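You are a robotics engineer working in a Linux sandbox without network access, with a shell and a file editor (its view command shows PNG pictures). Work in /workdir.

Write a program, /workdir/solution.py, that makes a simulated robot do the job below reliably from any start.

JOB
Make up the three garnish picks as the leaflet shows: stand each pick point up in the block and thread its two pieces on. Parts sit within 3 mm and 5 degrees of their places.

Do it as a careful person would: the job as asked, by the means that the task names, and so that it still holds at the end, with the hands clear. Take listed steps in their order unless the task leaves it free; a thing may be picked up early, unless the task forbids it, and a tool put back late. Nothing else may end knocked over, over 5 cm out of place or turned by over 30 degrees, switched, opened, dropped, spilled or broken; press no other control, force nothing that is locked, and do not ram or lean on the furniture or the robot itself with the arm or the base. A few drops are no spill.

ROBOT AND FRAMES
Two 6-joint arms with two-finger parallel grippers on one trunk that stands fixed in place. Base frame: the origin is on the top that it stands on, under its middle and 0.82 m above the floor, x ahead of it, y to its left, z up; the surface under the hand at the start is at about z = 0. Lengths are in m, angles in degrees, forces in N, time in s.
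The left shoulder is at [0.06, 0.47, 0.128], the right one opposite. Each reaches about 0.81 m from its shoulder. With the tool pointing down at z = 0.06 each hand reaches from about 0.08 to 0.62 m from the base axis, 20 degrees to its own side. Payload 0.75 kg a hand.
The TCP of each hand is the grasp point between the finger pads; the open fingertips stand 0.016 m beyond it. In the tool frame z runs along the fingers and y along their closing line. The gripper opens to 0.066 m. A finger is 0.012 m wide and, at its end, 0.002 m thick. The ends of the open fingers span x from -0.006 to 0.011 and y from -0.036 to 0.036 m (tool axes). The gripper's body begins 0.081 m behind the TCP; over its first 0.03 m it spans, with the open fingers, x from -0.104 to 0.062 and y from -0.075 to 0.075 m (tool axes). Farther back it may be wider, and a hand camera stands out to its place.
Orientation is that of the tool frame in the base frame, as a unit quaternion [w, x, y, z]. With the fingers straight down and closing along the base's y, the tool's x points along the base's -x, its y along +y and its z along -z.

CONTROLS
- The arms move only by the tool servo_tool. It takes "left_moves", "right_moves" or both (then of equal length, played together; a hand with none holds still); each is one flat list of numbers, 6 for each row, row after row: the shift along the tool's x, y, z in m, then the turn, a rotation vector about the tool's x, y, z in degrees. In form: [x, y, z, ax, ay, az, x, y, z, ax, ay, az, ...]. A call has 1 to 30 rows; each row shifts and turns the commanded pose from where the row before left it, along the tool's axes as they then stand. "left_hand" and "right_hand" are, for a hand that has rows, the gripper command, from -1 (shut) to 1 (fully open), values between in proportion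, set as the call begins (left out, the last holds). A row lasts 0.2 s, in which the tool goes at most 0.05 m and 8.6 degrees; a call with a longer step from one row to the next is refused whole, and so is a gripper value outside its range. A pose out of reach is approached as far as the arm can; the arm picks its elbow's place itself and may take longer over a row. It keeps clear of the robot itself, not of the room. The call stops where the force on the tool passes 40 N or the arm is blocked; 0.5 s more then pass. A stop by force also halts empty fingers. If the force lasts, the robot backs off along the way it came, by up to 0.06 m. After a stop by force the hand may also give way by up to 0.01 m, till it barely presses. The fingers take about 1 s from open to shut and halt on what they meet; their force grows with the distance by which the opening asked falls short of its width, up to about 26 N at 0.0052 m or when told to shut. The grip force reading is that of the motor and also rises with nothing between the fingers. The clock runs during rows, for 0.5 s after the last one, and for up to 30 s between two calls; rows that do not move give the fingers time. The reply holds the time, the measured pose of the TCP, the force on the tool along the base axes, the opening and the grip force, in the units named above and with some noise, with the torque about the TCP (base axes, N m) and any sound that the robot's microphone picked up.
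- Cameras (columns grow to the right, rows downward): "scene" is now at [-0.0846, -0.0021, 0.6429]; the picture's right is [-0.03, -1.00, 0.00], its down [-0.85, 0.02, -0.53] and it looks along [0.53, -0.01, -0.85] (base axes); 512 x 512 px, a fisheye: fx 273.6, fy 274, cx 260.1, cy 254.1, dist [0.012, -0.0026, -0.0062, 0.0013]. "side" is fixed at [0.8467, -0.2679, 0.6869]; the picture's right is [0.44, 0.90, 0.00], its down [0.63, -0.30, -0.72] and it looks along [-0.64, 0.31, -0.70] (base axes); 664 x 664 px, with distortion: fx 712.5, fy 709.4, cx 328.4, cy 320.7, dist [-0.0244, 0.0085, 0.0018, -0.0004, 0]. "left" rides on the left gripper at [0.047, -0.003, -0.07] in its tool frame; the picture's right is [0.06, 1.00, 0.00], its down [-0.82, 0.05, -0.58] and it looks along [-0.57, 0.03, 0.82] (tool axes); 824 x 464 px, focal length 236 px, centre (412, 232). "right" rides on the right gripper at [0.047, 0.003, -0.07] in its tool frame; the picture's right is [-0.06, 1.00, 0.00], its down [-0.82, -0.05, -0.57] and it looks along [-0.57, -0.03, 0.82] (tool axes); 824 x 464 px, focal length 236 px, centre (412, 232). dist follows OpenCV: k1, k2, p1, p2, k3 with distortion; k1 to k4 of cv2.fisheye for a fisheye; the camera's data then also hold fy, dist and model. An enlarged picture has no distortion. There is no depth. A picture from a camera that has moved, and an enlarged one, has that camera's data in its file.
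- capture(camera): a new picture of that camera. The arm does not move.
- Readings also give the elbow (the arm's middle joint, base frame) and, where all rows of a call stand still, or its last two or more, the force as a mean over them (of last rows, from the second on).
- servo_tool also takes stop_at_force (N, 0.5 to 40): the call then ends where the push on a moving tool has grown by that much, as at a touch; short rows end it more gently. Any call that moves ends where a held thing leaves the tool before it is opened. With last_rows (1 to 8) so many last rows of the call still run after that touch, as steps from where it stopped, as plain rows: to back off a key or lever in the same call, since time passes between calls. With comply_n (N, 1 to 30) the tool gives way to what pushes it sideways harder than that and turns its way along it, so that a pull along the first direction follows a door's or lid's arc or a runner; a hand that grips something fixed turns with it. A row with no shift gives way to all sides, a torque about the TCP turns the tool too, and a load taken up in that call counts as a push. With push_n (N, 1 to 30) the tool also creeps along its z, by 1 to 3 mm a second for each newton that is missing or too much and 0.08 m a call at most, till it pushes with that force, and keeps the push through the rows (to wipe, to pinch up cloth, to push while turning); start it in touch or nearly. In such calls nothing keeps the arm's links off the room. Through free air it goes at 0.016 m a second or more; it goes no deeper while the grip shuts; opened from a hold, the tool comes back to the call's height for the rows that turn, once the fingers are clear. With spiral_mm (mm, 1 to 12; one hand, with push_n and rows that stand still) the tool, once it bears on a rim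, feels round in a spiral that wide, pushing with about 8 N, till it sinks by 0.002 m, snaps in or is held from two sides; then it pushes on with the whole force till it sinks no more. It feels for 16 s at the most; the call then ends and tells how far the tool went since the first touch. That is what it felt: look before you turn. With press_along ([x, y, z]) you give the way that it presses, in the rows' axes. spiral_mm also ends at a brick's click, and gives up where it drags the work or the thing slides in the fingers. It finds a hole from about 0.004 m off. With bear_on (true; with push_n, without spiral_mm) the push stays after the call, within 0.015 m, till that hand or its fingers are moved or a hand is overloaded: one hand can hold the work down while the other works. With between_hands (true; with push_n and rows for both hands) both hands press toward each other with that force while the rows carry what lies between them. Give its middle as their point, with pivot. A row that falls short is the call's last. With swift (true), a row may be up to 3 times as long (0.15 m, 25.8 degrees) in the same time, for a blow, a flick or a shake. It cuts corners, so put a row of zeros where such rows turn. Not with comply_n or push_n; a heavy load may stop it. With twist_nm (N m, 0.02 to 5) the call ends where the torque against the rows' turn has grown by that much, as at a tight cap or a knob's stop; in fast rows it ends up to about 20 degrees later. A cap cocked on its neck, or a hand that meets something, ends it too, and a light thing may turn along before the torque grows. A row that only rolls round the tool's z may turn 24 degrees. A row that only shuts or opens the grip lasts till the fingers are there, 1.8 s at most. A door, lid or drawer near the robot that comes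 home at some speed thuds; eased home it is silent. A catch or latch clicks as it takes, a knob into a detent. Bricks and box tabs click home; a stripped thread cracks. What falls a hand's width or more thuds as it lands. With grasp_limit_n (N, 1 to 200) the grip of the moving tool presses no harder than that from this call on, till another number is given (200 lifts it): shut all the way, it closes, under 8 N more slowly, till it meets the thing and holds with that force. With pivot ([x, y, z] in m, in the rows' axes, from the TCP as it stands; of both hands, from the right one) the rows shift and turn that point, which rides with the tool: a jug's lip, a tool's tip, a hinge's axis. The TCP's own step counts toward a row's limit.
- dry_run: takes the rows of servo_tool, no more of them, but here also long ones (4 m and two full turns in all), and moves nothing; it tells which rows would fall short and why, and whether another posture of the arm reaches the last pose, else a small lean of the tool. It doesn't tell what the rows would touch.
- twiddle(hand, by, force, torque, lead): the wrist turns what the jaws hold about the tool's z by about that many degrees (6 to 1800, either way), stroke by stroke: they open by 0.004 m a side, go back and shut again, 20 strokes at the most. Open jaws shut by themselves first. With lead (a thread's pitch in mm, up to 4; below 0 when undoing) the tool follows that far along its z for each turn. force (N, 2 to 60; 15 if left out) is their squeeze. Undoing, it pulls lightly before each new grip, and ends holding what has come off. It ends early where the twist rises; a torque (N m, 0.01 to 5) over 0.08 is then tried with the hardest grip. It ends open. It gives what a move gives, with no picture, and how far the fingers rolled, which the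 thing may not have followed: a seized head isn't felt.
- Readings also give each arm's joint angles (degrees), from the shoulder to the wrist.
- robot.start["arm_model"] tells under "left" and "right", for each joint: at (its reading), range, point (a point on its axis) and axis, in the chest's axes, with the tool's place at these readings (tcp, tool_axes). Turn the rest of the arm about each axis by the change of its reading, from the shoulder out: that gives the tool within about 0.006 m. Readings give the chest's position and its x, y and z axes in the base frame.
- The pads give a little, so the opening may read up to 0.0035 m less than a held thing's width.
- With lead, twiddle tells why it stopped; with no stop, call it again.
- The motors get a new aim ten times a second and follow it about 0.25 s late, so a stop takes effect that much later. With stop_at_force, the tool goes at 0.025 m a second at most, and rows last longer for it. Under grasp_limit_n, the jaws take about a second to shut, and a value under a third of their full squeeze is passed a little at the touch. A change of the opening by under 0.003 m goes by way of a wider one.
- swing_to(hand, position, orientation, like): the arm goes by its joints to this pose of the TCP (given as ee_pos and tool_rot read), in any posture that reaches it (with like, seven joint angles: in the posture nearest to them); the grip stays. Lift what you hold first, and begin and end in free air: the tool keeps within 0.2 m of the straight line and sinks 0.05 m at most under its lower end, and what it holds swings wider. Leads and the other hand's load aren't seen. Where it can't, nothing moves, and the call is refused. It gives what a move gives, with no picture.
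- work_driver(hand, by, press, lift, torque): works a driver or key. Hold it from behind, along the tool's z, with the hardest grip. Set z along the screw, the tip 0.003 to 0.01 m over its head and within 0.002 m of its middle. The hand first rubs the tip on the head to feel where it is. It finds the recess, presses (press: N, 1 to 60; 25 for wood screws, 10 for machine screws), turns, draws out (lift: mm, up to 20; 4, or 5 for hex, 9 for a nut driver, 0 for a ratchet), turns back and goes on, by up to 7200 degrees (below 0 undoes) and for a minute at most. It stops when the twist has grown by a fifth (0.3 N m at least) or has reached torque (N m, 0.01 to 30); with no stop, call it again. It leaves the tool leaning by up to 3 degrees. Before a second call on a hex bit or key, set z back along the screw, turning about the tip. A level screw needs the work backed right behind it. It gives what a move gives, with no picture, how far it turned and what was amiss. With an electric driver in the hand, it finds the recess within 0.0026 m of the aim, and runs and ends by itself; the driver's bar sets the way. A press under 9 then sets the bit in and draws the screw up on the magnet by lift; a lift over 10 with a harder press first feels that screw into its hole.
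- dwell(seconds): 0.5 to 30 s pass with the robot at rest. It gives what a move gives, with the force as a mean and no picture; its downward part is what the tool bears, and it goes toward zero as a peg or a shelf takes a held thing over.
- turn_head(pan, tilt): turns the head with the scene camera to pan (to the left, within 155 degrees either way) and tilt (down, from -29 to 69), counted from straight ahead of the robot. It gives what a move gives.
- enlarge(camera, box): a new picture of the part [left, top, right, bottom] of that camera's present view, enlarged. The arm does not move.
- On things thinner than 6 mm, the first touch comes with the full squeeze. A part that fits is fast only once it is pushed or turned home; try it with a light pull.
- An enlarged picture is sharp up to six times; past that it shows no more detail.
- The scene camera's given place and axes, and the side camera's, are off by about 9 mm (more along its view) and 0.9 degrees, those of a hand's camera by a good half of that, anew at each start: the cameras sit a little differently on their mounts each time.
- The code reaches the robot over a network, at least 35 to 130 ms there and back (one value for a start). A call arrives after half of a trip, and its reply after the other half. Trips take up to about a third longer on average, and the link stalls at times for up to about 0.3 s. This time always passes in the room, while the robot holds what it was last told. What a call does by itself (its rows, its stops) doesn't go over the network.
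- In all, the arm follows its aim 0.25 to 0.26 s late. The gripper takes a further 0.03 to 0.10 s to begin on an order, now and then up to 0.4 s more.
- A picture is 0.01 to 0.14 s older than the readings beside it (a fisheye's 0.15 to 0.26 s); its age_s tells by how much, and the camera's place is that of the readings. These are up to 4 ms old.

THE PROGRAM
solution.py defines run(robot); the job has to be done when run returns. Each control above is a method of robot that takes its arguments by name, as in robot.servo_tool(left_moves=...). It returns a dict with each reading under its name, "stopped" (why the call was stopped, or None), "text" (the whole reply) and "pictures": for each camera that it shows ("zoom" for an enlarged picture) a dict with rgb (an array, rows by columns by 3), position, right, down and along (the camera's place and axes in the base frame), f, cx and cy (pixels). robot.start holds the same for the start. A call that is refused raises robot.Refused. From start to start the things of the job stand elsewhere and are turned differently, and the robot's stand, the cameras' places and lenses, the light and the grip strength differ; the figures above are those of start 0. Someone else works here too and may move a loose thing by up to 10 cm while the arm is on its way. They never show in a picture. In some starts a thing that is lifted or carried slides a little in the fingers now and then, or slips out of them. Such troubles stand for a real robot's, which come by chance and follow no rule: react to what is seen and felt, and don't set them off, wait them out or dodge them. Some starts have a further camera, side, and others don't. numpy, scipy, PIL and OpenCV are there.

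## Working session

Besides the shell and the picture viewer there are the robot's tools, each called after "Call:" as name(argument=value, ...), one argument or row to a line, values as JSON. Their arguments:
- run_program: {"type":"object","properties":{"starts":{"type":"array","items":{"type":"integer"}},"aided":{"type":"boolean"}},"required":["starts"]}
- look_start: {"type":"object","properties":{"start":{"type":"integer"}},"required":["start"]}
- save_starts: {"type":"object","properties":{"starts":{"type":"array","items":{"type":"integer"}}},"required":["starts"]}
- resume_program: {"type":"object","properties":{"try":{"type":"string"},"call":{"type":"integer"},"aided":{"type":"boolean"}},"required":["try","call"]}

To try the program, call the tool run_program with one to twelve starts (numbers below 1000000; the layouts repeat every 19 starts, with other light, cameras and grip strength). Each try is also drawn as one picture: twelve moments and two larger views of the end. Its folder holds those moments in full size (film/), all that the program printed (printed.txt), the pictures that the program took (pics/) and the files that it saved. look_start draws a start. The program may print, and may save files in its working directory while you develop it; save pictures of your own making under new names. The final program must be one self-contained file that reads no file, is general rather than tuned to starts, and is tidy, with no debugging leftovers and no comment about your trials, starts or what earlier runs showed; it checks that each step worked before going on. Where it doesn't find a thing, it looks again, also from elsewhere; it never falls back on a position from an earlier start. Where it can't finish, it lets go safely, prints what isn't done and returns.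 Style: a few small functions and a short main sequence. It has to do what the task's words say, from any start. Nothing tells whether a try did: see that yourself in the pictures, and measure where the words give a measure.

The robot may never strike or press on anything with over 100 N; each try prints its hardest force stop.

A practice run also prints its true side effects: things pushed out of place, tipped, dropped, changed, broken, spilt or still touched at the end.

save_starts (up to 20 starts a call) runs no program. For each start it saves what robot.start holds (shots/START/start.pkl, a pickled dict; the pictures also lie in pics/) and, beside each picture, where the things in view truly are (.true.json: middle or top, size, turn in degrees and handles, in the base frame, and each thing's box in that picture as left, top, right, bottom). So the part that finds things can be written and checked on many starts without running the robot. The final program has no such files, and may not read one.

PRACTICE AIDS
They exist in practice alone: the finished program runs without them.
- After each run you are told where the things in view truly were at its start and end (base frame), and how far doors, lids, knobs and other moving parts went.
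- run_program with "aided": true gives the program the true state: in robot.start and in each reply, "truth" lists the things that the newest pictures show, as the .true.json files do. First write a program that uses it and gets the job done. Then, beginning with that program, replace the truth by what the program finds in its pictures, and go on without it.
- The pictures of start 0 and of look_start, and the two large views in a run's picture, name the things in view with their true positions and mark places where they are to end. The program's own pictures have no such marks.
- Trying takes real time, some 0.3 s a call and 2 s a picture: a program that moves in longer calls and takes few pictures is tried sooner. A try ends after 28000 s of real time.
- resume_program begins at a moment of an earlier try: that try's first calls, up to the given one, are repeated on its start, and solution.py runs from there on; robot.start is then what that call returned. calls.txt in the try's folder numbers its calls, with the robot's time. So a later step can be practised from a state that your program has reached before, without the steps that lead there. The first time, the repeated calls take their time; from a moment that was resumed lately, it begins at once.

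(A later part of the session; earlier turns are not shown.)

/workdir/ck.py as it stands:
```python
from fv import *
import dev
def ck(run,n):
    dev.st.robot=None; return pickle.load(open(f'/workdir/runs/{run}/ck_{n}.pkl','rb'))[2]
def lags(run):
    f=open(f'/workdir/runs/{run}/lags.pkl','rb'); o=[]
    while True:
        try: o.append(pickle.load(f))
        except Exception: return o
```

```bash
cd /workdir && cat src/e_*.py src/f_*.py src/g_*.py
```

```text
# ---- Vision ----

class View:
    """A picture freed of its tint, with the pose of its camera."""

    def __init__(self, picture, pose, cast):
        rgb = cv2.GaussianBlur((picture['rgb'] / cast).astype(np.float32), (0, 0), 0.7) + 10
        self.image = np.dstack([rgb, np.ones_like(rgb[..., 0])])
        self.pose, self.focal, self.centre = pose, picture['f'], np.array([picture['cx'], picture['cy']]) - 0.5

    def project(self, points, pose=np.eye(4)):
        local = apply(inv(self.pose) @ pose, points)
        return local[..., :2] / np.maximum(local[..., 2:], MM) * self.focal + self.centre

    def sample(self, pixels):
        """The colours at these pixels, and whether each is in sight."""
        grid = pixels.reshape(len(pixels), -1, 2).astype(np.float32)
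        values = cv2.remap(self.image, grid, None, cv2.INTER_LINEAR, borderValue=(250, 250, 250, 0))
        values = values.reshape(pixels.shape[:-1] + (4,))
        return values[..., :3], values[..., 3] > 0.99

    def hide(self, corners, pose):
        """Rules out what lies behind a convex body."""
        mask = np.ones(self.image.shape[:2], np.uint8)
        cv2.fillConvexPoly(mask, cv2.convexHull(self.project(corners, pose).round().astype(np.int32)), 0)
        self.image[..., 3] *= mask


def find_edges(shape, poses, view, reach):
    """Searches across the outline. Gives how each point moves with the pose, its offset to the
    likeliest edge, that edge's strength, the length it stands for, and the search step."""
    points, normals, lengths, inner = shape.outline(place(inv(poses) @ view.pose))
    pixels = view.project(points, poses)
    way = (view.project(points + 0.1 * MM * normals, poses) - pixels) / (0.1 * MM)
    step = np.maximum(reach / 5, np.maximum(0.8 / (norm(way) + 1), 0.15 * MM))
    line = np.float32(pixels[:, :, None] + (way * step[..., None])[:, :, None] * np.arange(-7, 8)[:, None])
    colours, seen = view.sample(line)
    jump = norm(colours[:, :, 2:] - colours[:, :, :-2])
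    before, here, after = jump[..., :-2], jump[..., 1:-1], jump[..., 2:]
    contrast = norm(np.log(colours[:, :, 3:-1] / colours[:, :, 1:-3])) ** 2
    inset = np.float32(way * (2 * step).clip(*shape.inset)[..., None])[:, :, None]
    inside, outside = (shape.likeness(view.sample(line[:, :, 2:-2] + side * inset)[0]) for side in (-1, 1))
    strength = (0.25 + 0.75 * inside) * np.where(inner[..., None], 0.8, 1 - 0.5 * outside)
    strength *= contrast / (contrast + shape.contrast ** 2)
    strength *= (here >= before) & (here >= after) & seen[..., :-4] & seen[..., 4:]
    where = np.arange(-5, 6) + np.clip((after - before) / (np.abs(4 * here - 2 * (before + after)) + 1e-6), -0.5, 0.5)
    best = np.argmax(strength / (1 + (where / 5) ** 2), -1)[..., None]
    where, strength = (np.take_along_axis(values, best, -1)[..., 0] for values in (where, strength))
    slopes = np.concatenate([normals, np.cross(points, normals)], -1)
    return slopes, where * step, strength, lengths * seen[..., 5:10].all(-1), step


def fit(shape, views, guesses, reach, spread):
    """Pulls each guessed pose onto the edges in the views, from up to `reach` away; `spread` is how far the
    first guess may be off in its six freedoms. Gives the best pose and the share of its outline that was found."""
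    poses, home, stiffness = guesses, inv(guesses[0]), np.diag(spread ** -2 + doubt(20, 15) ** -2)
    reach = reach * 0.5 ** (np.arange(len(poses)) % 3)[:, None]
    views = [view for view in views if view.sample(view.project(shape.points, poses[:1]))[1].any()] or views[:1]
    for stage, span in enumerate(np.r_[1, 0.75 ** np.arange(8), 0, 0]):
        found = zip(*(find_edges(shape, poses, view, span * reach) for view in views))
        slopes, offsets, strength, lengths, steps = (np.concatenate(part, 1) for part in found)
        pull, misses = to_step(home @ poses) / spread ** 2, offsets
        trust = strength * np.sqrt(lengths / MM) / (steps ** 2 + (0.4 * MM) ** 2)
        for width in (6, 2.5, 1.2):
            weighted = np.swapaxes(slopes * (trust / (1 + (misses / steps / width) ** 2) ** 2)[..., None], 1, 2)
            change = np.linalg.solve(weighted @ slopes + stiffness, weighted @ offsets[..., None] - pull[..., None])
            misses = offsets - (slopes @ change)[..., 0]
        poses = poses @ to_pose(change[..., 0])
        support = (lengths * strength / (1 + (misses / steps) ** 4)).sum(1)
        share = support / np.maximum(0.8 * lengths.sum(1) + 0.2 * lengths.sum(1).max(), 0.25 * norm(shape.tangents).sum())
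        score = share - 0.02 * np.log1p(norm(to_step(home @ poses) / spread) ** 2)
        keep = np.argsort(-score)[:max(6, len(poses) // (2 if stage > 1 else 1))]
        poses, reach, share = poses[keep], reach[keep], share[keep]
    return poses[0], share[0]


def scatter(pose, spread, count):
    steps = np.random.default_rng(0).normal(size=(count, 6)) * spread
    steps[0] = 0
    return pose @ to_pose(steps)


def doubt(mm, degrees):
    return np.r_[np.ones(3) * mm * MM, np.ones(3) * degrees * DEG]


def camera_pose(picture):
    pose = shift(picture['position'])
    pose[:3, :3] = Rotation.from_matrix(np.array([picture[k] for k in ('right', 'down', 'along')]).T).as_matrix()
    return pose


def colour_cast(picture):
    """The camera's tint, taken from the white counter."""
    pixels = picture['rgb'][::3, ::3].reshape(-1, 3).astype(float)
    pixels = pixels[pixels.max(1) < 248]
    pixels = pixels[pixels.min(1) >= np.percentile(pixels.min(1), 80)]
    return np.median(pixels / pixels[:, 1:2], 0)


def all_axes(count):
    """Turns that spread z evenly over the upper half of the sphere."""
    index = np.arange(count)
    return turn(Z, index * 137.5 * DEG) @ turn(Y, np.arccos(1 - index / (count - 1)))


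CELL = 2 * MM
COUNTER = np.stack(np.meshgrid(np.arange(0, 0.74, CELL), np.arange(-0.8, 0.55, CELL), 0, indexing='ij'), -1)[:, :, 0]
LYING = turn(Y, 90 * DEG) @ shift(-PICK_LENGTH / 2 * Z)
# Height at which a thing is sought, how far inside and outside its outline to probe (mm), turns tried, least match.
SEARCH = {BOARD: (5, 8, 8, 90, 0.3), BLOCK: (42, 1.5, 3, 90, 0.15), LEAFLET: (40, 8, 8, 90, 0.25),
          GLASS: (92, 1, 4, 1, 0.22), PICK: (14, 1.5, 4, 90, 0.25),
          **dict.fromkeys([GREEN, BLACK, CHERRY, ONION], (17, 5, 7, 1, 0.35))}


def spot(shape, views):
    """Matches the shape's outline on a plan of the counter. Yields rough poses, the best first."""
    height, inside, outside = np.array(SEARCH[shape][:3]) * MM
    turns, least = SEARCH[shape][3:]
    posture = LYING if shape is PICK else np.eye(4)
    samples = [view.sample(view.project(COUNTER + height * Z)) for view in views]
    plan = sum(shape.likeness(colours) * seen for colours, seen in samples) / np.maximum(sum(s[1] for s in samples), 1)
    plan = cv2.GaussianBlur(plan.astype(np.float32), (0, 0), 0.7)
    points, normals, lengths, inner = (part[0] for part in shape.outline(apply(inv(posture), 100 * Z[None])))
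    probes = np.r_[points - inside * normals, points + outside * normals]
    weights = np.r_[lengths * ~inner, -lengths * ~inner] / (lengths * ~inner).sum()
    poses = turn(Z, np.arange(turns) * 2 * np.pi / turns) @ posture
    best, which = np.zeros_like(plan), np.zeros(plan.shape, int)
    for index, cells in enumerate(np.round(apply(poses, probes)[..., :2] / CELL).astype(int)):
        kernel = np.zeros(2 * np.abs(cells).max(0) + 1, np.float32)
        np.add.at(kernel, tuple((cells + np.abs(cells).max(0)).T), weights)
        match = cv2.filter2D(plan, -1, kernel, borderType=cv2.BORDER_REPLICATE)
        which[match > best], best = index, np.maximum(best, match)
    while best.max() > least:
        cell = np.unravel_index(best.argmax(), best.shape)
        yield shift(COUNTER[cell] + height * Z) @ poses[which[cell]]
        cv2.circle(best, (int(cell[1]), int(cell[0])), 8, 0, -1)


# ---- The arms ----

class Setback(Exception):
    """A step did not work and has to be tried afresh."""


@contextmanager
def blaming(record, suspect):
    """Notes the suspect if the step fails, so that the next try goes another way."""
    try:
        yield
    except Setback:
        record.append(suspect)
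        raise


def snap(robot, camera, box=None):
    if box is None:
        return robot.capture(camera=camera)['pictures'][camera]
    return robot.enlarge(camera=camera, box=box)['pictures']['zoom']


def box_around(pixels, picture, most):
    """The part of a picture that holds these pixels, to be enlarged `most` times at most."""
    size = np.array(picture['rgb'].shape[1::-1])
    low, high = np.clip(pixels.min(0), 0, size), np.clip(pixels.max(0), 0, size)
    half = size / 2 * np.clip(((high - low) / size).max(), 1 / most, 1)
    middle = np.clip((low + high) / 2, half, size - half)
    return np.r_[middle - half, middle + half].round().astype(int).tolist()


class Arm:
    """One arm with its camera. Poses are true ones: the errors of the readings are measured and taken out."""

    def __init__(self, robot, side):
        self.robot, self.side, self.lens = robot, side, robot.start['pictures'][side]
        self.base = self.shoulder = shift([0.06, 0.47 if side == 'left' else -0.47, 0.128])
        self.offsets, self.cast, self.load = np.zeros(6), np.ones(3), None
        self.lags, self.failures = [], []
        self.read(robot.start)
        self.mount = self.listed_mount = inv(self.pose) @ camera_pose(self.lens)
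        self.rest_at(self.joints)

    def read(self, reply):
        listed = shift(reply[self.side + '_ee_pos'])
        listed[:3, :3] = Rotation.from_quat(np.roll(reply[self.side + '_tool_rot'], -1)).as_matrix()
        self.joints, self.opening = inverse(inv(self.shoulder) @ listed), reply[self.side + '_grip_width']
        self.posture = [float(value) for value in reply[self.side + '_joint angles']]

    @property
    def pose(self):
        return self.pose_at(self.joints)

    def pose_at(self, joints):
        return self.base @ forward(joints + self.offsets)

    def joints_for(self, pose):
        return inverse(inv(self.base) @ pose) - self.offsets

    def leeway(self, pose):
        """How far the joints stay from their ends at this pose; below zero it is out of reach."""
        joints = self.joints_for(pose)
        return (np.minimum(joints - JOINT_RANGE[0], JOINT_RANGE[1] - joints) / [1, 1, 1.6, 1, 1, 1]).min(-1)

    def send(self, aims, **options):
        """Leads the motors' aim through these joint angles, one row each."""
        for first in range(0, len(aims), 30):
            part = np.vstack([self.aim, aims[first:first + 30]])
            rows = to_step(inv(forward(part[:-1])) @ forward(part[1:])) / np.repeat([1, DEG], 3)
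            reply = self.robot.servo_tool(**{self.side + '_moves': rows.ravel().tolist()}, **options)
            self.read(reply)
            self.aim = part[-1]
            if reply['stopped'] or 'push_n' in options:
                self.rest_at(self.joints)
            if reply['stopped']:
                self.load = None if 'left the tool' in reply['stopped'] else self.load
                raise Setback(f"the {self.side} arm was stopped: {reply['stopped']}")

    def rest_at(self, joints):
        """Gives the motors their aim outright; rows can only shift it."""
        self.aim = joints + self.lag(joints, 0)
        pose = self.shoulder @ forward(self.aim)
        orientation = np.roll(Rotation.from_matrix(pose[:3, :3]).as_quat(), 1).tolist()
        with suppress(self.robot.Refused):
            self.read(self.robot.swing_to(hand=self.side, position=place(pose).tolist(), orientation=orientation,
                                          like=self.posture))

    def loads(self, joints, way):
        """For each joint: one, the lever of the hand's weight, and the way it turns."""
        heights = (forward(joints + np.vstack([np.zeros(6), 1e-4 * np.eye(6)])) @ shift(-0.12 * Z))[:, 2, 3]
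        return np.c_[np.ones(6), (heights[1:] - heights[0]) / 1e-4 / 0.2, way * np.ones(6)]

    def lag(self, joints, way):
        """How far the joints rest behind their aim from sag and friction, learnt from the moves so far."""
        matrix, vector = np.tile(np.diag([0.02, 0.02, 1]), (6, 1, 1)), np.outer(FRICTION, Z)
        for age, (then, loads, lag) in enumerate(reversed(self.lags)):
            weighted = loads * loads[:, 2:] ** 4 * 0.95 ** age / (1 + (norm((then - joints)[:5]) / (30 * DEG)) ** 2)
            matrix, vector = matrix + weighted[..., None] * loads[:, None], vector + weighted * lag[:, None]
        return dot(np.linalg.solve(matrix, vector[..., None])[..., 0], self.loads(joints, way))

    def follow(self, path, pace=1.0):
        """Runs along a finely divided path of joint angles through free air."""
        steps = to_step(inv(forward(path[:-1])) @ forward(path[1:]))
        effort = np.max([norm(steps[:, :3]) / 0.03, norm(steps[:, 3:]) / (6 * DEG),
                         np.abs(np.diff(path, axis=0)).max(1) / (7 * DEG)], 0) / pace + 1e-9
        marks = np.linspace(0, 1, int(1.25 * effort.sum()) + 3)
        marks = (marks - 0.04 * np.sin(2 * np.pi * marks)) * effort.sum()
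        rows = np.array([np.interp(marks, np.r_[0, effort.cumsum()], joint) for joint in path.T]).T
        last = rows[-1] - rows[max(0, len(rows) - 5)]
        way = np.tanh(last / (0.15 * DEG))
        blend = np.minimum(np.arange(len(rows)) / 2, 1)[:, None]
        aims = rows + (1 - blend) * (self.aim - rows[0]) + blend * self.lag(rows[-1], way)
        self.send(np.vstack([aims[1:], aims[-1] + WAKE, [aims[-1]] * 5]))
        self.lags.append((rows[-1], self.loads(rows[-1], way), self.aim - self.joints))

    def swing_to(self, joints):
        self.follow(np.linspace(self.joints, joints, 40))

    def glide(self, pose, pace=0.4):
        """Goes straight to a pose."""
        for _ in range(2):
            step = to_step(inv(self.pose) @ pose)
            self.follow(self.joints_for(self.pose @ to_pose(np.linspace(0 * step, step, 20))), pace)
            if norm(place(self.pose - pose)) < 8 * MM:
                return
            self.lags.pop()
            self.rest_at(self.joints)
        raise Setback(f'the {self.side} hand is held up on its way')

    def settle(self, pose, within, point=0 * Z):
        """Nudges the joints through their friction until a point of the tool is that close to its place."""
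        goal, trim, before, gain = self.joints_for(pose), 0, 0, 0.85
        for attempt in range(12):
            if norm(place((self.pose - pose) @ shift(point))) < within * (1 + attempt / 10):
                return
            way = np.tanh((goal - self.joints) / (0.04 * DEG))
            gain = np.where(way * before < -0.9, 0.75 * gain, gain)
            trim, before = np.where(way * before > 0, trim + 0.8 * (goal - self.joints), 0), way
            aim = goal + self.lag(goal, gain * way) + trim.clip(-DEG, DEG)
            self.send([aim + WAKE] + [aim] * 5)
        self.rest_at(self.joints)
        raise Setback(f'the {self.side} hand does not come to its place')

    def open_to(self, width, **options):
        self.send([self.aim] * 7, **{self.side + '_hand': float(np.clip(width / 0.033 - 1, -1, 1))}, **options)

    def look(self, points=None, most=4):
        """A view from the hand, enlarged around the given points, with the fingers ruled out."""
        box = None
        if points is not None:
            box = box_around(View(self.lens, self.pose @ self.mount, self.cast).project(points), self.lens, most)
        picture = snap(self.robot, self.side, box)
        self.joints = inverse(inv(self.shoulder) @ camera_pose(picture) @ inv(self.listed_mount))
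        view = View(picture, self.pose @ self.mount, self.cast)
        for corners in finger_corners(FINGER, self.opening - 0.6 * MM) + finger_corners(KNUCKLE, self.opening):
            view.hide(corners, self.pose)
        return view

    def find_mount(self):
        """Measures the camera's tint, and where it sits on the hand from how it sees the fingers."""
        picture = snap(self.robot, self.side)
        self.cast = colour_cast(picture)
        pose, share = fit(fingers(self.opening), [View(picture, self.listed_mount, self.cast)],
                          scatter(np.eye(4), doubt(6, 0), 100), 5 * MM, doubt(10, 0.3))
        if share < 0.45:
            raise Setback(f'the {self.side} camera does not make out its fingers')
        self.mount = inv(pose) @ self.listed_mount

    def calibrate(self, sightings, block, mount):
        """Fits the base, the joints' zeros and the camera's mount to sightings of the block. Gives their misfits."""
        joints, seen = map(np.array, zip(*sightings))
        scale = np.r_[doubt(8, 0.8), np.ones(6) * 2 * DEG, doubt(1, 0.2)]

        def misfit(values):
            base, self.offsets, camera = (values * scale).reshape(3, 6)
            self.base, self.mount = self.shoulder @ to_pose(base), mount @ to_pose(camera)
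            errors = to_step(inv(block) @ self.pose_at(joints) @ self.mount @ seen) / doubt(0.3, 0.2)
            return np.r_[errors.ravel(), values]
        return norm(misfit(least_squares(misfit, np.zeros(18), loss='soft_l1').x)[:-18].reshape(-1, 6))
```

```bash
cd /workdir && cat src/h_*.py src/i_*.py
```

```text
# ---- What stands where ----

RECIPE = [[PICK, GREEN, BLACK], [PICK, CHERRY, CHERRY], [PICK, ONION, GREEN]]
DRINKS = ['Martini', 'Manhattan', 'Gibson']
CUBE = np.array([[x, y, z] for x in (-1, 1) for y in (-1, 1) for z in (-1, 1)])
ROUGH = doubt(3, 200)
Thing = namedtuple('Thing', 'shape pose')
Solid = namedtuple('Solid', 'pose half rounding own', defaults=[False])


def solid(pose, centre, half, rounding=0, own=False):
    return Solid(pose @ shift(np.array(centre) * MM), np.array(half) * MM, rounding * MM, own)


def solids_of(thing):
    if thing.shape is PICK:
        return [solid(thing.pose, 13 * Z, [5, 5, 12], 1), solid(thing.pose, 65 * Z, 40 * Z, 1.5)]
    return [Solid(thing.pose, max(thing.shape.half - thing.shape.radius, 0) * Z, thing.shape.radius + 0.5 * MM)]


def distance(body, points):
    beyond = np.abs((points - place(body.pose)) @ body.pose[:3, :3]) - body.half
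    return norm(np.maximum(beyond, 0)) + np.minimum(beyond.max(-1), 0) - body.rounding


def surroundings(thing, margin=12 * MM):
    """Corners of the room that a thing takes up, with a margin."""
    return apply(thing.pose, np.where(CUBE < 0, *thing.shape.bounds) + CUBE * margin)


def middle(thing):
    return place(solids_of(thing)[0].pose)


def width(thing, direction=Y):
    shape = thing.shape
    return 12 * MM if shape is PICK else 2 * np.interp(dot(axis(thing.pose), direction) ** 2, [0, 1], [shape.radius, shape.half])


def sight(look, thing, spread, least=0.3, more_views=()):
    """Takes a close look at a thing that should be about here. Gives the thing as seen, and the view."""
    spread = np.minimum(spread, doubt(3, 2)) if thing.shape is PICK else spread
    view, guesses = look(surroundings(thing)), scatter(thing.pose, np.minimum(1.5 * spread, doubt(2, 8)), 60)
    pose, share = fit(thing.shape, [view, *more_views], guesses, 3 * MM, spread)
    if spread[3] > np.pi:
        pose, share = fit(thing.shape, [view], shift(place(pose)) @ all_axes(240), 3 * MM, spread)
    if share < least:
        raise Setback(f'the {thing.shape.name} is not where it should be')
    return Thing(thing.shape, pose), view


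def confirm(looks, thing, spread, least=0.3):
    """The exact pose of a thing that has to be very near this one, from the first camera that shows it there."""
    for look in looks:
        with suppress(Setback):
            pose = sight(look, thing, spread, least)[0].pose
            if norm(place(pose - thing.pose)) < 5 * MM:
                return pose
    raise Setback(f'the {thing.shape.name} is not in its place')


def heading(direction):
    return np.arctan2(direction[1], direction[0])


def seat(socket, level):
    """Where a part belongs, in the block's frame."""
    halves = [piece.half for piece in RECIPE[socket][1:level + 1]]
    return shift(SOCKETS[socket] + ((HANDLE + 2 * sum(halves) - halves[-1] if level else 0) - SOCKET_DEPTH) * Z)


class Table:
    """The things on the counter as the head camera sees them."""

    def __init__(self, robot, done):
        robot.turn_head(pan=-10, tilt=60)
        robot.dwell(seconds=1)
        self.robot, self.lens = robot, snap(robot, 'scene')
        self.eye, self.cast = camera_pose(self.lens), colour_cast(self.lens)
        self.known, self.loose, self.misses, self.done = {}, [], [], done
        board = self.find(BOARD, self.overview())
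        level = shift(place(self.eye)) @ swing(axis(board), Z) @ shift(-place(self.eye))
        self.eye, self.known = shift(-place(level @ board) * Z) @ level @ self.eye, {}

    @property
    def block(self):
        return self.known[BLOCK]

    def look(self, points, most=6):
        local = apply(inv(self.eye), points)
        pixels = unit(local[:, :2]) * angle(local, Z)[:, None] * self.lens['f'] + [self.lens['cx'], self.lens['cy']]
        return View(snap(self.robot, 'scene', box_around(pixels, self.lens, most)), self.eye, self.cast)

    def overview(self):
        return [self.look(np.array([[x, y, 0]]), 3.6) for x in (0.19, 0.4) for y in (-0.44, -0.12, 0.18)]

    def find(self, shape, views):
        """The pose of the board or the block: where it was, or else wherever it shows."""
        for guess in chain([self.known[shape]] if shape in self.known else [], islice(spot(shape, views), 3)):
            _, inside, outside = SEARCH[shape][:3]
            depths = np.outer(4 * outside * MM * np.sin(np.arange(96)), unit(place(guess - views[0].pose)))
            guesses = shift(depths) @ scatter(guess, doubt(outside, 1), len(depths))
            pose, share = fit(shape, views, guesses, (inside + 3) * MM, doubt(20, 5))
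            if shape is BLOCK:  # Its outline also matches one socket along.
                pose, share = fit(shape, views, pose @ shift(SOCKETS[[1, 0, 2]] * X), 2 * MM, doubt(100, 5))
            if share > 0.5:
                return pose
        raise Setback(f'the {shape.name} is not to be seen')

    def survey(self):
        """Finds the board, the block, what stands about and the parts that are still loose."""
        views = self.overview()
        self.known[BOARD] = self.find(BOARD, views)
        self.known[BLOCK] = self.find(BLOCK, views)
        self.block_view = self.look(np.vstack([surroundings(thing) for thing in [Thing(BLOCK, self.block)] + self.placed()]))
        self.known[BLOCK] = self.find(BLOCK, [self.block_view])
        for shape, nearest_x in ((LEAFLET, self.known[BOARD][0, 3]), (GLASS, 0)):
            poses = (pose for pose in spot(shape, views) if apply(pose, shape.points)[:, 0].min() > nearest_x
                     and distance(self.fixtures()[2], apply(pose, shape.points)).min() > 0)
            self.known.update((shape, pose) for pose in islice(poses, 1))
        before, self.loose = self.loose, []
        self.seek(views, self.look, before)

    def seek(self, views, look, before=()):
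        """Adds the missing parts that show in these views, the clear ones before the doubtful ones."""
        for least in (0.45, 0.33):
            for shape in self.missing():
                guesses = [self.rested(Thing(shape, pose), views[0]) for pose in islice(spot(shape, views), 25)]
                for guess in islice(filter(self.could_be_new, guesses), 6):
                    with suppress(Setback):
                        self.loose += filter(self.could_be_new, [self.identify(guess, look, before, least)])

    def identify(self, guess, look, before, least):
        """The part known to lie here, or what a closer look shows. Places where a hand found nothing count less."""
        for old in before:
            if old.shape is guess.shape and norm(middle(old) - middle(guess)) < 5 * MM:
                return old
        misses = sum(norm(middle(guess) - miss) < 10 * MM for miss in self.misses)
        return self.rested(*sight(look, guess, ROUGH, least + 0.05 * misses))

    def could_be_new(self, thing):
        return thing.shape in self.missing() and min(distance(body, middle(thing)) for body in self.obstacles()) > 2 * MM

    def missing(self):
        wanted = Counter(shape for row, done in zip(RECIPE, self.done) for shape in row[done:])
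        return wanted - Counter(thing.shape for thing in self.loose)

    def all_of(self, shape):
        return [thing for thing in self.loose if thing.shape is shape]

    def parts_for(self, socket):
        return self.all_of(RECIPE[socket][self.done[socket]])

    def due(self):
        """The sockets whose next part is at hand and in turn: picks first, then lower pieces, then upper."""
        return [socket for socket in range(3) if self.done[socket] == min(self.done) and self.parts_for(socket)]

    def forget(self, thing):
        self.loose = [other for other in self.loose if other is not thing]

    def rested(self, thing, view):
        """The thing moved along the line of sight until it lies on the block, the board or the counter."""
        ray, rise = middle(thing) - place(view.pose), width(thing, Z) / 2
        for top, half in ((self.block, [0.11, 0.04]), (self.known[BOARD] @ shift(BOARD_HEIGHT * Z), [0.25, 0.095]),
                          (np.eye(4), np.inf)):
            way = ray * (rise - dot(middle(thing) - place(top), axis(top))) / dot(ray, axis(top))
            if (np.abs((middle(thing) + way - place(top)) @ top[:3, :2]) < half).all():
                return Thing(thing.shape, shift(way) @ thing.pose)

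    def placed(self):
        return [Thing(RECIPE[socket][level], self.block @ seat(socket, level))
                for socket in range(3) for level in range(self.done[socket])]

    def fixtures(self):
        world = np.eye(4)
        bodies = [solid(world, -500 * Z, [2000, 2000, 500]), solid(self.known[BOARD], 5 * Z, [250, 95, 5]),
                  solid(self.block, -18 * Z, [108, 38, 18]), solid(world, 300 * Z, 300 * Z, 55, own=True)]
        bodies += [solid(world, [60, y, 0], 125 * Z, 110, own=True) for y in (470, -470)]
        if LEAFLET in self.known:
            sheet = self.known[LEAFLET] @ turn(Z, np.pi * (self.known[LEAFLET][0, 1] < 0))
            bodies.append(solid(sheet @ turn(X, 55 * DEG), [0, 110, -150], [220, 175, 150]))
        if GLASS in self.known:
            bodies.append(solid(self.known[GLASS], -50 * Z, [20, 20, 30], 25))
        return bodies

    def obstacles(self, but=None):
        things = [thing for thing in self.loose + self.placed() if thing is not but]
        return self.fixtures() + [part for thing in things for part in solids_of(thing)]


# ---- Planning ----

# The hand as balls (x, y, z and radius in mm, tool frame): one finger from its pad outward, and the rest.
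FINGER_BALLS = np.array([[-1, 1, 14.5, 1.3], [6.5, 1, 14.5, 1.3], [-3, 2.8, 8, 2.3], [7, 2.8, 8, 2.3], [-4, 5, 0, 4],
                         [7, 5, 0, 4], [-6, 8, -12, 6.5], [7, 8, -12, 6.5], [-9, 12.5, -28, 9.5], [8, 12.5, -28, 9.5],
                         [-13, 21, -50, 15], [13, 21, -50, 15], [-13, 23, -70, 16], [13, 23, -70, 16]])
BODY_BALLS = np.array([[x, y, -94, 15] for x in (-12, 12) for y in (-62, -38, -13, 13, 38, 62)]
                      + [[x, y, z, r] for x, z, r in ((-92, -108, 15), (-98, -125, 18), (-65, -125, 22)) for y in (-16, 16)]
                      + [[50, 0, -73, 14], [35, 0, -85, 13], [0, 0, -130, 40], [0, 0, -165, 40], [0, 0, -200, 40]])
FINGERTIP, PAD = np.array([[2.75, 0, 15.7], [2.5, 0, 9.5]]) * MM
PICK_GRIP, GAPE, HOVER, DOABLE = 21 * MM, 10 * MM, 45 * MM * Z, 1.0
SPINS = turn(Z, np.arange(0, 360, 15) * DEG)
Goal = namedtuple('Goal', 'poses rise')  # The poses in which a part may be let go, and the way up from them.
Move = namedtuple('Move', 'cost arm thing grasp goal')


def hand_at(point, azimuth, tilt, held=PAD):
    """A tool pose with `held` at the point and the fingers leaning toward the azimuth."""
    return shift(point) @ turn(Z, azimuth) @ turn(Y, np.pi - tilt) @ shift(-held)


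def crowding(arm, poses, opening, obstacles, room=4 * MM, load=None):
    """A cost for each tool pose: none with room to spare, one where the hand touches something."""
    sides = [np.c_[side, FINGER_BALLS[:, 3] * MM] for side in finger_corners(FINGER_BALLS[:, :3], opening)]
    carried = [np.pad(surroundings(load, 0), ((0, 0), (0, 1)))] if load else []
    balls = np.vstack([BODY_BALLS * MM] + sides + carried)
    radii = balls[:, 3]
    # The robot keeps clear of its own body by its readings.
    centres = [apply(each, balls[:, :3]) for each in (poses, arm.shoulder @ forward(arm.joints_for(poses)))]
    gaps = [((distance(body, centres[body.own]) - radii) / (room + 0.7 * radii)).min(-1) for body in obstacles]
    return (np.maximum(1 - np.array(gaps), 0) ** 3).sum(0)


def awkwardness(arm, poses, rise, opening, obstacles):
    """A cost for coming down by `rise` to each tool pose."""
    way = shift(np.linspace(0, 1, 5)[:, None, None] ** 2 * rise) @ poses
    leeway = arm.leeway(way).min(0)
    cost = np.where(leeway > 0, np.maximum(1 - leeway / (20 * DEG), 0) ** 2, 50 - leeway)
    cost[leeway > 0] += crowding(arm, way[:, leeway > 0], opening, obstacles).max(0)
    for failure in arm.failures:
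        cost += 0.4 * np.exp(-norm(to_step(inv(failure) @ poses) / doubt(30, 40)) ** 2)
    return cost


def grasps(thing):
    """The tool poses that take hold of a thing across its axis or by its flat ends, grouped by their tilt."""
    turns = np.arange(0, 360, 15) * DEG
    endwise = np.abs(np.sin(turns)) * norm(axis(thing.pose)[:2])
    if thing.shape is PICK:
        point, held, turns = place(thing.pose @ shift(PICK_GRIP * Z)) + 0.5 * MM * Z, FINGERTIP, turns[::12]
    else:
        point, held, turns = place(thing.pose), PAD, turns[(endwise < 0.24) | (endwise > 0.98)]
    return [hand_at(point, heading(axis(thing.pose)) + turns, tilt * DEG, held) for tilt in range(-50, 51, 10)]


def releases(load, poses):
    """The tool poses that put a load (a thing in the tool frame) in these poses, whichever way round."""
    ways_round = SPINS[::6] if load.shape is PICK else np.concatenate([SPINS, SPINS @ turn(X, np.pi)])
    return (poses.reshape(-1, 1, 4, 4) @ ways_round @ inv(load.pose)).reshape(-1, 4, 4)


def best_goal(arm, load, goal, obstacles):
    """The least cost of bringing a load to the goal, and the tool's pose there."""
    poses = releases(load, goal.poses)
    poses = poses[np.argsort(poses[:, 2, 2])][:max(1, (poses[:, 2, 2] < -0.3).sum())]
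    costs = awkwardness(arm, poses, goal.rise, width(load) + GAPE, obstacles)
    costs += 0.6 * (poses[:, 2, 0] + 0.4) ** 2 + 50 * (poses[:, 2, 2] > -0.3)
    return costs.min(), poses[costs.argmin()]


def best_move(arms, thing, goal, obstacles):
    """The arm and grasp that best bring a thing to the goal."""
    best = Move(np.inf, arms[0], thing, None, goal)
    for arm, poses in product(arms, grasps(thing)):
        costs = awkwardness(arm, poses, HOVER, width(thing) + GAPE, obstacles)
        costs += 0.02 * norm(arm.joints_for(poses)[:, [3, 5]])
        for index in np.argsort(costs)[:3]:
            if costs[index] < min(best.cost, 50):
                onward = best_goal(arm, Thing(thing.shape, inv(poses[index]) @ thing.pose), goal, obstacles)[0]
                best = min(best, Move(costs[index] + onward, arm, thing, poses[index], goal), key=cost_of)
    return best


def cost_of(move):
    return move.cost


def goal_at(table, socket):
    """Where the next part is let go. On a sloping block a piece is drawn uphill, which rights its pick."""
    pick, level = table.block @ seat(socket, 0), table.done[socket]
    if level == 0:
        return Goal(pick @ shift(4 * MM * Z), PICK_LENGTH * axis(pick))
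    height = (seat(socket, level) - seat(socket, 0))[2, 3] + 12 * MM
    uphill = unit(Z - axis(pick)) * min(0.4 * angle(axis(pick), Z), 3.3 * DEG)
    return Goal(shift(height * (axis(pick) + uphill)) @ pick, (PICK_LENGTH + 32 * MM - height) * axis(pick))


def move_to(arms, table, socket, things, standing=()):
    """The best move of one of these things to a socket, with picks taken to stand in further sockets."""
    goal = goal_at(table, socket)
    more = [part for other in standing for part in solids_of(Thing(PICK, table.block @ seat(other, 0)))]
    return min((best_move(arms, thing, goal, table.obstacles(but=thing) + more) for thing in things), key=cost_of)


def next_move(arms, table):
    """The next socket and its move, chosen so that no pick bars the way of a later one."""
    due = table.due()
    if min(table.done) > 0:
        moves = {socket: move_to(arms, table, socket, table.parts_for(socket)) for socket in due}
        return min(moves.items(), key=lambda item: item[1].cost)
    options = [[pick] for pick in table.all_of(PICK)] + [[Thing(PICK, pose) for pose in rests(table, PICK)[:12:3]]]
    move = cache(lambda socket, option, standing: move_to(arms, table, socket, options[option], standing))

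    def total(plan):
        return sum(min(move(socket, pick, plan[0][:index]).cost, move(socket, -1, plan[0][:index]).cost + DOABLE)
                   for index, (socket, pick) in enumerate(zip(*plan)))
    sockets, picks = min(product(permutations(due), permutations(range(len(options) - 1))), key=total)
    return sockets[0], move(sockets[0], picks[0], ())


def rests(table, shape):
    """Poses in which a part can be laid down in the open, those with the most room first."""
    spots = COUNTER[70:215:10, 280:520:10].reshape(-1, 3)
    edge = distance(solid(table.known[BOARD], 0 * Z, [250, 95, 500]), spots)
    spots = spots + np.outer(edge < 0, BOARD_HEIGHT * Z)
    room = np.min([distance(body, spots) for body in table.obstacles()[2:]] + [2 * np.abs(edge)], 0)
    spots = spots[np.argsort(0.1 * norm(spots - [0.3, 0, 0]) - np.minimum(room, 0.1))[:40:5]]
    if shape is PICK:
        return (shift(spots[:, None] + 6 * MM * Z) @ SPINS[::2] @ LYING).reshape(-1, 4, 4)
    lying = shift(spots[:, None] + shape.radius * Z) @ SPINS[:12:3] @ turn(Y, np.pi / 2)
    return np.concatenate([shift(spots + shape.half * Z), lying.reshape(-1, 4, 4)])


def relay(arms, table, socket, move):
    """For a move that cannot well be done: a move to a resting place from which it can."""
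    if move.cost > DOABLE:
        shape, obstacles = move.thing.shape, table.obstacles(but=move.thing)
        poses = rests(table, shape)
        costs = np.array([best_move(arms, Thing(shape, pose), move.goal, obstacles).cost for pose in poses])
        detour = best_move(arms, move.thing, Goal(poses[costs < costs.min() + 0.2], HOVER), obstacles)
        return detour if detour.cost + costs.min() + 0.3 < move.cost else None


def outlooks(arm, table, point):
    """Joint angles from which the hand's camera has a clear view of a point, the steepest first."""
    azimuth, tilt, lean, away = np.array(list(product(range(0, 360, 20), (-30, 0, 20, 40), (-25, 0, 25), (0.11, 0.19)))).T
    poses = hand_at(point, azimuth * DEG, tilt * DEG, 0 * Z) @ turn(X, lean * DEG) @ shift(-0.01 * X - away[:, None] * Z)
    poses = poses[arm.leeway(poses) > 8 * DEG]
    poses = poses[crowding(arm, poses, arm.opening, table.obstacles(), 50 * MM) < 0.01]
    return arm.joints_for(poses[np.argsort(poses[:, 2, 2] + 0.02 * np.abs(arm.joints_for(poses)[:, 5]))])
```

```bash
cd /workdir && cat src/j_*.py; cat dev.py; cat offl.py; cat endq.py; cat sub.py
```

```text
# ---- Skills ----

def travel(arm, table, joints):
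    """Swings the arm to these joint angles in an arc just high enough to clear everything."""
    along, obstacles = np.linspace(0, 1, 60)[:, None], table.obstacles()
    line = arm.joints + (joints - arm.joints) * (1 - np.cos(np.pi * along)) / 2
    arcs = np.array([[0, -lift, fold, 0, 0, 0] for lift in (0, 4, 8, 14, 22, 32) for fold in (0, -15, 15)]) * DEG
    paths = line + np.sin(np.pi * along) * arcs[:, None]
    costs = crowding(arm, arm.pose_at(paths), arm.opening, obstacles, 30 * MM, arm.load).mean(1) + 0.05 * norm(arcs)
    costs += 10 * np.abs(paths - paths.clip(*JOINT_RANGE)).mean(1).max(1)
    arm.follow(paths[costs.argmin()])


def park(arm, table):
    if norm(arm.joints - PARKED) > 5 * DEG:
        travel(arm, table, PARKED)
        arm.rest_at(PARKED)


def learn_arm(arm, table):
    """Calibrates an arm by looking at the block from postures that differ as much as can be."""
    park(arm, table)
    arm.find_mount()
    table.survey()
    block, mount, options = table.block, arm.mount, outlooks(arm, table, place(table.block))
    tour, sightings = [options[0]], []
    while len(tour) < 9:
        tour.append(options[norm((options[:, None] - tour) * [2, 2, 1.5, 1, 1.5, 0.4]).min(1).argmax()])
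    while tour:
        travel(arm, table, tour.pop(0))
        view = arm.look(surroundings(Thing(BLOCK, block)))
        with suppress(Setback):
            sightings.append((arm.joints, inv(view.pose) @ table.find(BLOCK, [view])))
            misfits = arm.calibrate(sightings, block, mount)
        tour.sort(key=lambda joints: np.abs(joints - arm.joints).max())
    park(arm, table)
    moved = table.find(BLOCK, [table.look(surroundings(Thing(BLOCK, block)))]) - block
    if len(sightings) < 6 or np.sort(misfits)[-2] > 6 or norm(place(moved)) > 2 * MM:
        raise Setback(f'the {arm.side} arm could not be calibrated')


def search(arms, table):
    """Looks for the next part from the head, and failing that from the hands."""
    table.survey()
    behind_block = place(table.block) * [1.2, 1.2, 0]
    for point in [behind_block] + [np.array([x, y, 0]) for y in (0, 0.3, -0.3) for x in (0.45, 0.15)]:
        arm = arms[int(point[1] < 0)]
        for joints in [] if table.due() else outlooks(arm, table, point)[:1]:
            travel(arm, table, joints)
            table.seek([arm.look()], arm.look)
            park(arm, table)
    if not table.due():
        raise Setback('the next part is nowhere to be seen')


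def held(arm):
    """The load as a thing in the room, provided that the fingers still feel it."""
    if not arm.load or arm.opening < 0.4 * width(arm.load):
        arm.load = None
        raise Setback(f'the {arm.side} hand is empty')
    return Thing(arm.load.shape, arm.pose @ arm.load.pose)


def in_hand(arm, margin=0.05):
    """Measures how the load sits in the fingers. It counts as having slid if that explains the view better."""
    (shape, pose), view = sight(arm.look, held(arm), doubt(1.5, 6), 0.25)
    before, now = (fit(shape, [view], each[None], 0, doubt(0.01, 0.01))[1] for each in (held(arm).pose, pose))
    if now > before + margin:
        arm.load = Thing(shape, inv(arm.pose) @ pose)


def fetch(table, move):
    """Looks at a part from above, takes hold of it and lifts it."""
    arm = move.arm
    arm.open_to(0.04)
    travel(arm, table, arm.joints_for(shift(HOVER) @ move.grasp))
    table.forget(move.thing)
    seen, view = sight(arm.look, move.thing, ROUGH, 0.4)
    thing = table.rested(seen, view) if norm(middle(table.rested(seen, view)) - middle(seen)) < 6 * MM else seen
    grasp, obstacles = nearest(arm, np.concatenate(grasps(thing))), table.obstacles()
    load = Thing(thing.shape, inv(grasp) @ thing.pose)
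    cost = awkwardness(arm, grasp[None], HOVER, width(load) + GAPE, obstacles) + best_goal(arm, load, move.goal, obstacles)[0]
    if cost + norm(to_step(inv(arm.pose) @ grasp)[3:]) > move.cost + 0.5:
        table.loose.append(thing)
        raise Setback(f'the {thing.shape.name} lies otherwise than it seemed')
    arm.open_to(width(load) + GAPE)
    arm.glide(shift(HOVER / 2) @ grasp)
    arm.settle(shift(HOVER / 2) @ grasp, 2 * MM)
    try:
        arm.glide(shift(1.5 * MM * Z) @ grasp, 0.2)
        arm.settle(grasp, 0.8 * MM)
        arm.open_to(0, grasp_limit_n=200 if thing.shape is PICK else 7)
        arm.load = load
    finally:
        arm.glide(shift(HOVER) @ grasp)
    in_hand(arm, margin=0)


def carry(arm, table, goal):
    """Brings the load over its goal. Gives the tool's pose at the goal."""
    cost, pose = best_goal(arm, arm.load, goal, table.obstacles())
    if cost > 5 * DOABLE:
        raise Setback(f'the {arm.load.shape.name} cannot be placed as it is held')
    travel(arm, table, arm.joints_for(shift(goal.rise) @ pose))
    return pose


def nearest(arm, poses):
    """The tool pose that takes the least turning from here."""
    return poses[norm(to_step(inv(arm.pose) @ poses)[:, 3:]).argmin()]


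def holding_at(arm, pose):
    return nearest(arm, releases(arm.load, pose))


def let_go(arm):
    opening, arm.load = width(arm.load) + GAPE, None
    arm.open_to(opening)


def stand(arm, table, socket):
    """Feels the held pick into its socket."""
    pick = table.block @ seat(socket, 0)
    pose = holding_at(arm, pick @ shift((SOCKET_DEPTH + 3 * MM) * Z))
    arm.glide(shift(12 * MM * axis(pick)) @ pose)
    confirm([table.look, arm.look], Thing(BLOCK, table.block), doubt(0.4, 0.15), 0.2)
    arm.glide(shift(2 * MM * axis(pick)) @ pose, 0.2)
    arm.settle(pose, 0.8 * MM, place(arm.load.pose))
    with suppress(Setback):
        arm.send([arm.aim] * 2, push_n=3, spiral_mm=5, press_along=(-axis(arm.load.pose)).tolist())
    if norm(place(inv(pick) @ held(arm).pose) * [0.7, 0.7, 1]) > 8 * MM:
        raise Setback('the pick did not go into its socket')


def thread(arm, table, socket):
    """Lines the held piece up with the pick's point and slides it down."""
    point = Thing(POINT, table.block @ seat(socket, 0))
    confirm([arm.look, table.look], point, doubt(0.3, 1), 0.2)
    pick = sight(arm.look, point, doubt(0.3, 1), 0.2, [table.block_view])[0].pose
    goal, piece = goal_at(table, socket), arm.load.shape

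    def over_point(mm):
        return pick @ shift((PICK_LENGTH + piece.half + mm * MM) * Z)
    arm.glide(holding_at(arm, over_point(7)))
    arm.settle(holding_at(arm, over_point(3)), MM, place(arm.load.pose))
    arm.glide(holding_at(arm, over_point(-12)), 0.1)
    in_hand(arm)
    if norm(place(inv(over_point(-12)) @ held(arm).pose) * [1, 1, 0.7]) > 5 * MM:
        raise Setback(f'the {piece.name} did not go onto the point')
    arm.glide(shift(place(goal.poses - held(arm).pose)) @ arm.pose, 0.15)


def mount(arm, table, socket):
    """Puts the load in its place at a socket and checks that it stays there."""
    level = table.done[socket]
    part = Thing(held(arm).shape, table.block @ seat(socket, level))
    pose = carry(arm, table, goal_at(table, socket))
    above = arm.pose
    try:
        with blaming(arm.failures, pose):
            in_hand(arm)
            (thread if level else stand)(arm, table, socket)
        let_go(arm)
        close_up = arm.look(surroundings(part))
    finally:
        arm.glide(above, 0.3)
    park(arm, table)
    confirm([lambda points: close_up, table.look], part if level else Thing(POINT, part.pose), doubt(1, 2))
    table.done[socket] += 1


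def deliver(arm, table, socket):
    """Mounts the load, with a fresh look at the counter after each try that fails."""
    for _ in range(3):
        with suppress(Setback):
            return mount(arm, table, socket)
        park(arm, table)
        shape = held(arm).shape
        table.survey()
    raise Setback(f'the {shape.name} does not go into its place')


def lay_down(arm, table, goal):
    pose = carry(arm, table, goal)
    arm.glide(shift(4 * MM * Z) @ pose, 0.2)
    with suppress(Setback):
        arm.settle(shift(MM * Z) @ pose, MM)
    let_go(arm)
    arm.glide(shift(goal.rise) @ pose)


# ---- The job ----

def stand_by(arms, table):
    """Lays down whatever is held and takes both arms out of the way."""
    for arm in arms:
        if arm.load:
            lay_down(arm, table, Goal(rests(table, arm.load.shape), HOVER))
        park(arm, table)


def advance(arms, table):
    """Brings the next part to its place, or else to where it can be taken better."""
    stand_by(arms, table)
    search(arms, table)
    socket, move = next_move(arms, table)
    detour = relay(arms, table, socket, move)
    move = detour or move
    if move.cost > 5 * DOABLE:
        raise Setback(f'the {move.thing.shape.name} cannot be reached')
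    with blaming(table.misses, middle(move.thing)), blaming(move.arm.failures, move.grasp):
        fetch(table, move)
    if detour:
        lay_down(move.arm, table, move.goal)
    else:
        deliver(move.arm, table, socket)


def persist(action, *arguments):
    for _ in range(5):
        with suppress(Setback):
            return action(*arguments)
    return action(*arguments)


def run(robot):
    arms, done = [Arm(robot, side) for side in ('left', 'right')], [0, 0, 0]
    try:
        for arm in arms:
            persist(arm.swing_to, PARKED)
        table = persist(Table, robot, done)
        for arm in arms:
            persist(learn_arm, arm, table)
        try:
            for _ in range(30):
                if min(done) < 3:
                    persist(advance, arms, table)
        finally:
            persist(stand_by, arms, table)
    except (Setback, robot.Refused) as trouble:
        print(f'Giving up: {trouble}.')
    for drink, parts, count in zip(DRINKS, RECIPE, done):
        print(f'{drink}:', 'not done, lacks ' + ', '.join(part.name for part in parts[count:]) if count < 3 else 'done')
"""dev instrumentation: logs fits, pictures, truth"""
import os
os.environ.setdefault('OPENBLAS_NUM_THREADS','1')
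import core, pickle, time, sys, traceback, numpy as np, cv2
cv2.setNumThreads(1)
np.set_printoptions(precision=2, suppress=True, linewidth=250)
class S: pass
st = S(); st.n = 0; st.clock = 0; st.truth = {}; st.f = None; st.pic = 0; st.last = None
def P(*a):
    if st.f is None: st.f = open('log.txt', 'w')
    print('[%d %.0f]' % (st.n, st.clock), *a, file=st.f, flush=True)
class Robot:
    def __init__(s, r): s.r = r; s.start = r.start; s.Refused = r.Refused; os.makedirs('my', exist_ok=True)
    def __getattr__(s, name):
        def call(**k):
            r = getattr(s.r, name)(**k); st.n += 1; st.clock = r.get('clock', st.clock)
            if 'truth' in r: st.truth = r['truth']
            if 'left_ee_pos' in r or 'right_ee_pos' in r: st.last = r
            if r.get('stopped'): P('STOPPED', name, r['stopped'])
            for key in r:
                if 'sound' in key or 'hear' in key: P('SOUND', key, r[key])
            for p in (r.get('pictures') or {}).values():
                p['id'] = st.n; cv2.imwrite('my/%d.png' % st.n, p['rgb'][..., ::-1], [cv2.IMWRITE_PNG_COMPRESSION, 1])
                pickle.dump({k: v for k, v in p.items() if k != 'rgb'}, open('my/%d.pkl' % st.n, 'wb'))
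            return r
        return call
def d(a, b): return core.to_step(core.inv(a) @ b) / core.doubt(1, 1)
def truth(name, near=None):
    t = [t for t in st.truth if name in t['name'] and not (name == 'pick' and 'block' in t['name'])]
    if near is not None: t = sorted(t, key=lambda t: np.linalg.norm(t['centre'] - near))[:1]
    return [(x['centre'], x.get('yaw'), x.get('tilt')) for x in t]
def install(quiet=('survey','learn_arm','__init__')):
    vi, vh, ft = core.View.__init__, core.View.hide, core.fit; out = open('fits.pkl', 'wb'); cnt = [0]
    def init(s, p, pose, cast): vi(s, p, pose, cast); s.meta = (p.get('id'), pose, cast, [])
    def hide(s, c, pose): vh(s, c, pose); s.meta[3].append((c, pose))
    def fit(shape, views, guesses, *a, **k):
        r = ft(shape, views, guesses, *a, **k); fr = sys._getframe(1); who = fr.f_code.co_name + '<' + fr.f_back.f_code.co_name
        pickle.dump((shape.name, who, [v.meta for v in views], guesses, a, k, r), out); out.flush()
        if not any(q in who for q in quiet): P('  fit#%d' % cnt[0], who, shape.name, '%.2f' % r[1], d(guesses[0], r[0]))
        cnt[0] += 1
        return r
    core.View.__init__, core.View.hide, core.fit = init, hide, fit
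    si = core.Setback.__init__
    def sinit(s, *a): si(s, *a); P('SETBACK', *a)
    core.Setback.__init__ = sinit
def after(obj, name, f):
    g = getattr(obj, name)
    def w(*a, **k):
        r = g(*a, **k); f(r, *a, **k); return r
    setattr(obj, name, w)
# checkpoints
import copyreg
def _shape(n): return [s for s in vars(core).values() if isinstance(s, core.Shape) and s.name == n][0]
def _rob(): return st.robot
for c in (core.Shape, core.Piece): copyreg.pickle(c, lambda s: (_shape, (s.name,)))
copyreg.pickle(Robot, lambda r: (_rob, ()))
def save(tag, *obj): pickle.dump((st.n, st.truth, obj), open('ck_%d.pkl' % st.n, 'wb')); P('CHECKPOINT', tag)
def restore(robot, path):
    st.robot = robot; st.n, st.truth, obj = pickle.load(open('/workdir/runs/' + path, 'rb')); return obj
def startno(): return int(os.getcwd().split('start')[-1].split('_')[0])
def side(robot, point, size=110, cam=None):
    """zoom of the side camera about a point"""
    try:
        if not hasattr(st, 'side'): st.side = robot.capture(camera='side')['pictures']['side']
    except robot.Refused: st.side = None
    if st.side is None: return
    l = core.apply(core.inv(core.camera_pose(st.side)), point[None])[0]; u = l[:2] / l[2] * st.side['f'] + [st.side['cx'], st.side['cy']]
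    u = np.clip(u, size / 2, 664 - size / 2)
    robot.enlarge(camera='side', box=[int(x) for x in (*(u - size / 2), *(u + size / 2))]); P('side pic', st.n)
from fv import *
N={'green olive':GREEN,'black olive':BLACK,'pitted cherry':CHERRY,'pearl onion':ONION}
class R: pass
Arm.rest_at=lambda s,a: None
def setup(s):
    r=R(); r.start=pickle.load(open(f'shots/{s}/start.pkl','rb')); arms=[Arm(r,h) for h in('left','right')]
    T={}
    for f in glob.glob(f'shots/{s}/pics/*.true.json'):
        j=json.load(open(f)); j=j if isinstance(j,list) else j.get('things',j)
        for x in j: T[x['name'],tuple(x['centre'])]=x
    t=Table.__new__(Table); t.known={}; t.loose=[]; t.done=[0,0,0]
    for x in T.values():
        n=x['name']; p=shift(x['centre'])@turn(Z,x.get('yaw',0)*DEG)
        if n=='pick block': t.known[BLOCK]=turn(Y,0)@shift(x['centre'])@turn(Y,-x['tilt']*DEG*np.sign(.29-x['centre'][0]))@turn(Z,x['yaw']*DEG)@shift(.0186*Z)
        elif 'board' in n: t.known[BOARD]=p@shift(-.005*Z)
        elif 'leaflet' in n: t.known[LEAFLET]=p@shift([0,-.105,-.093])
        elif n=='bamboo pick': t.loose.append(Thing(PICK,p@turn(Z,np.pi/2)@LYING))
        elif n in N: t.loose.append(Thing(N[n],p@turn(X,x['tilt']*DEG)))
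    t.known[GLASS]=shift([.245,t.known[BOARD][1,3]-.51,.092])
    return arms,t
if __name__=='__main__':
  for s in map(int,sys.argv[1:]):
    arms,t=setup(s); o=[]; t0=time.time()
    while min(t.done)<3:
        try: k,m=next_move(arms,t)
        except ValueError: o.append('missing'); break
        if m.cost>.7 and m.grasp is not None:
            ob=t.obstacles(m.thing); L=Thing(m.thing.shape,inv(m.grasp)@m.thing.pose); c,g=best_goal(m.arm,L,m.goal,ob)
            print('   ',m.thing.shape.name,place(m.thing.pose),'grasp',m.arm.joints_for(m.grasp)/DEG,[(i,round(float(crowding(m.grasp,width(L)+.012,[b])),2)) for i,b in enumerate(ob) if crowding(m.grasp,width(L)+.012,[b])>.05],'goal %.2f'%c,m.arm.joints_for(g)/DEG,[(i,round(float(crowding(g,width(L)+.01,[b])),2)) for i,b in enumerate(ob) if crowding(g,width(L)+.01,[b])>.05])
        o.append('%d%s%.2f/%s'%(k,m.arm.side[0],m.cost,'-' if m.grasp is None else '%d'%round(np.arcsin(-m.grasp[2,0])/DEG))); t.forget(m.thing); t.done[k]+=1
    print(s,*o,'%.0fs'%(time.time()-t0),flush=True)
"""endq.py RUNPREFIX: end truth in the block frame (aided runs)"""
from ck import *
for r in sorted(glob.glob('runs/%s*/end.pkl'%sys.argv[1])):
    run=r.split('/')[1]; T=pickle.load(open(r,'rb'))
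    n=max(int(f.split('_')[-1][:-4]) for f in glob.glob(f'runs/{run}/ck_*')); arms,t=ck(run,n)
    b=[x for x in T if x['name']=='pick block']
    if not b: continue
    b=b[0]; B=shift(b['centre'])@swing(Z,axis(t.block))@turn(Z,b['yaw']*DEG)@shift(.0186*Z); o=[]
    for x in T:
        p=apply(inv(B),np.array([x['centre']]))[0]; k=norm((SOCKETS-p)[:,:2]).argmin(); e=(p-SOCKETS[k])*1e3
        if norm(e[:2])<7 and e[2]>0: o.append((k,e[2],'%s%.1f/%d'%(x['name'].split()[-1][0],norm(e[:2]),x.get('tilt',0))))
    print(run[9:],b.get('tilt',0),'%.1f'%(angle(axis(t.block),Z)/DEG),*[x[2] for x in sorted(o)])
def sub(f,a,b):
    import glob
    f=glob.glob('/workdir/src/'+f+'*')[0] if '.' not in f else f
    s=open(f).read(); assert s.count(a)==1,(f,a,s.count(a)); open(f,'w').write(s.replace(a,b))
```

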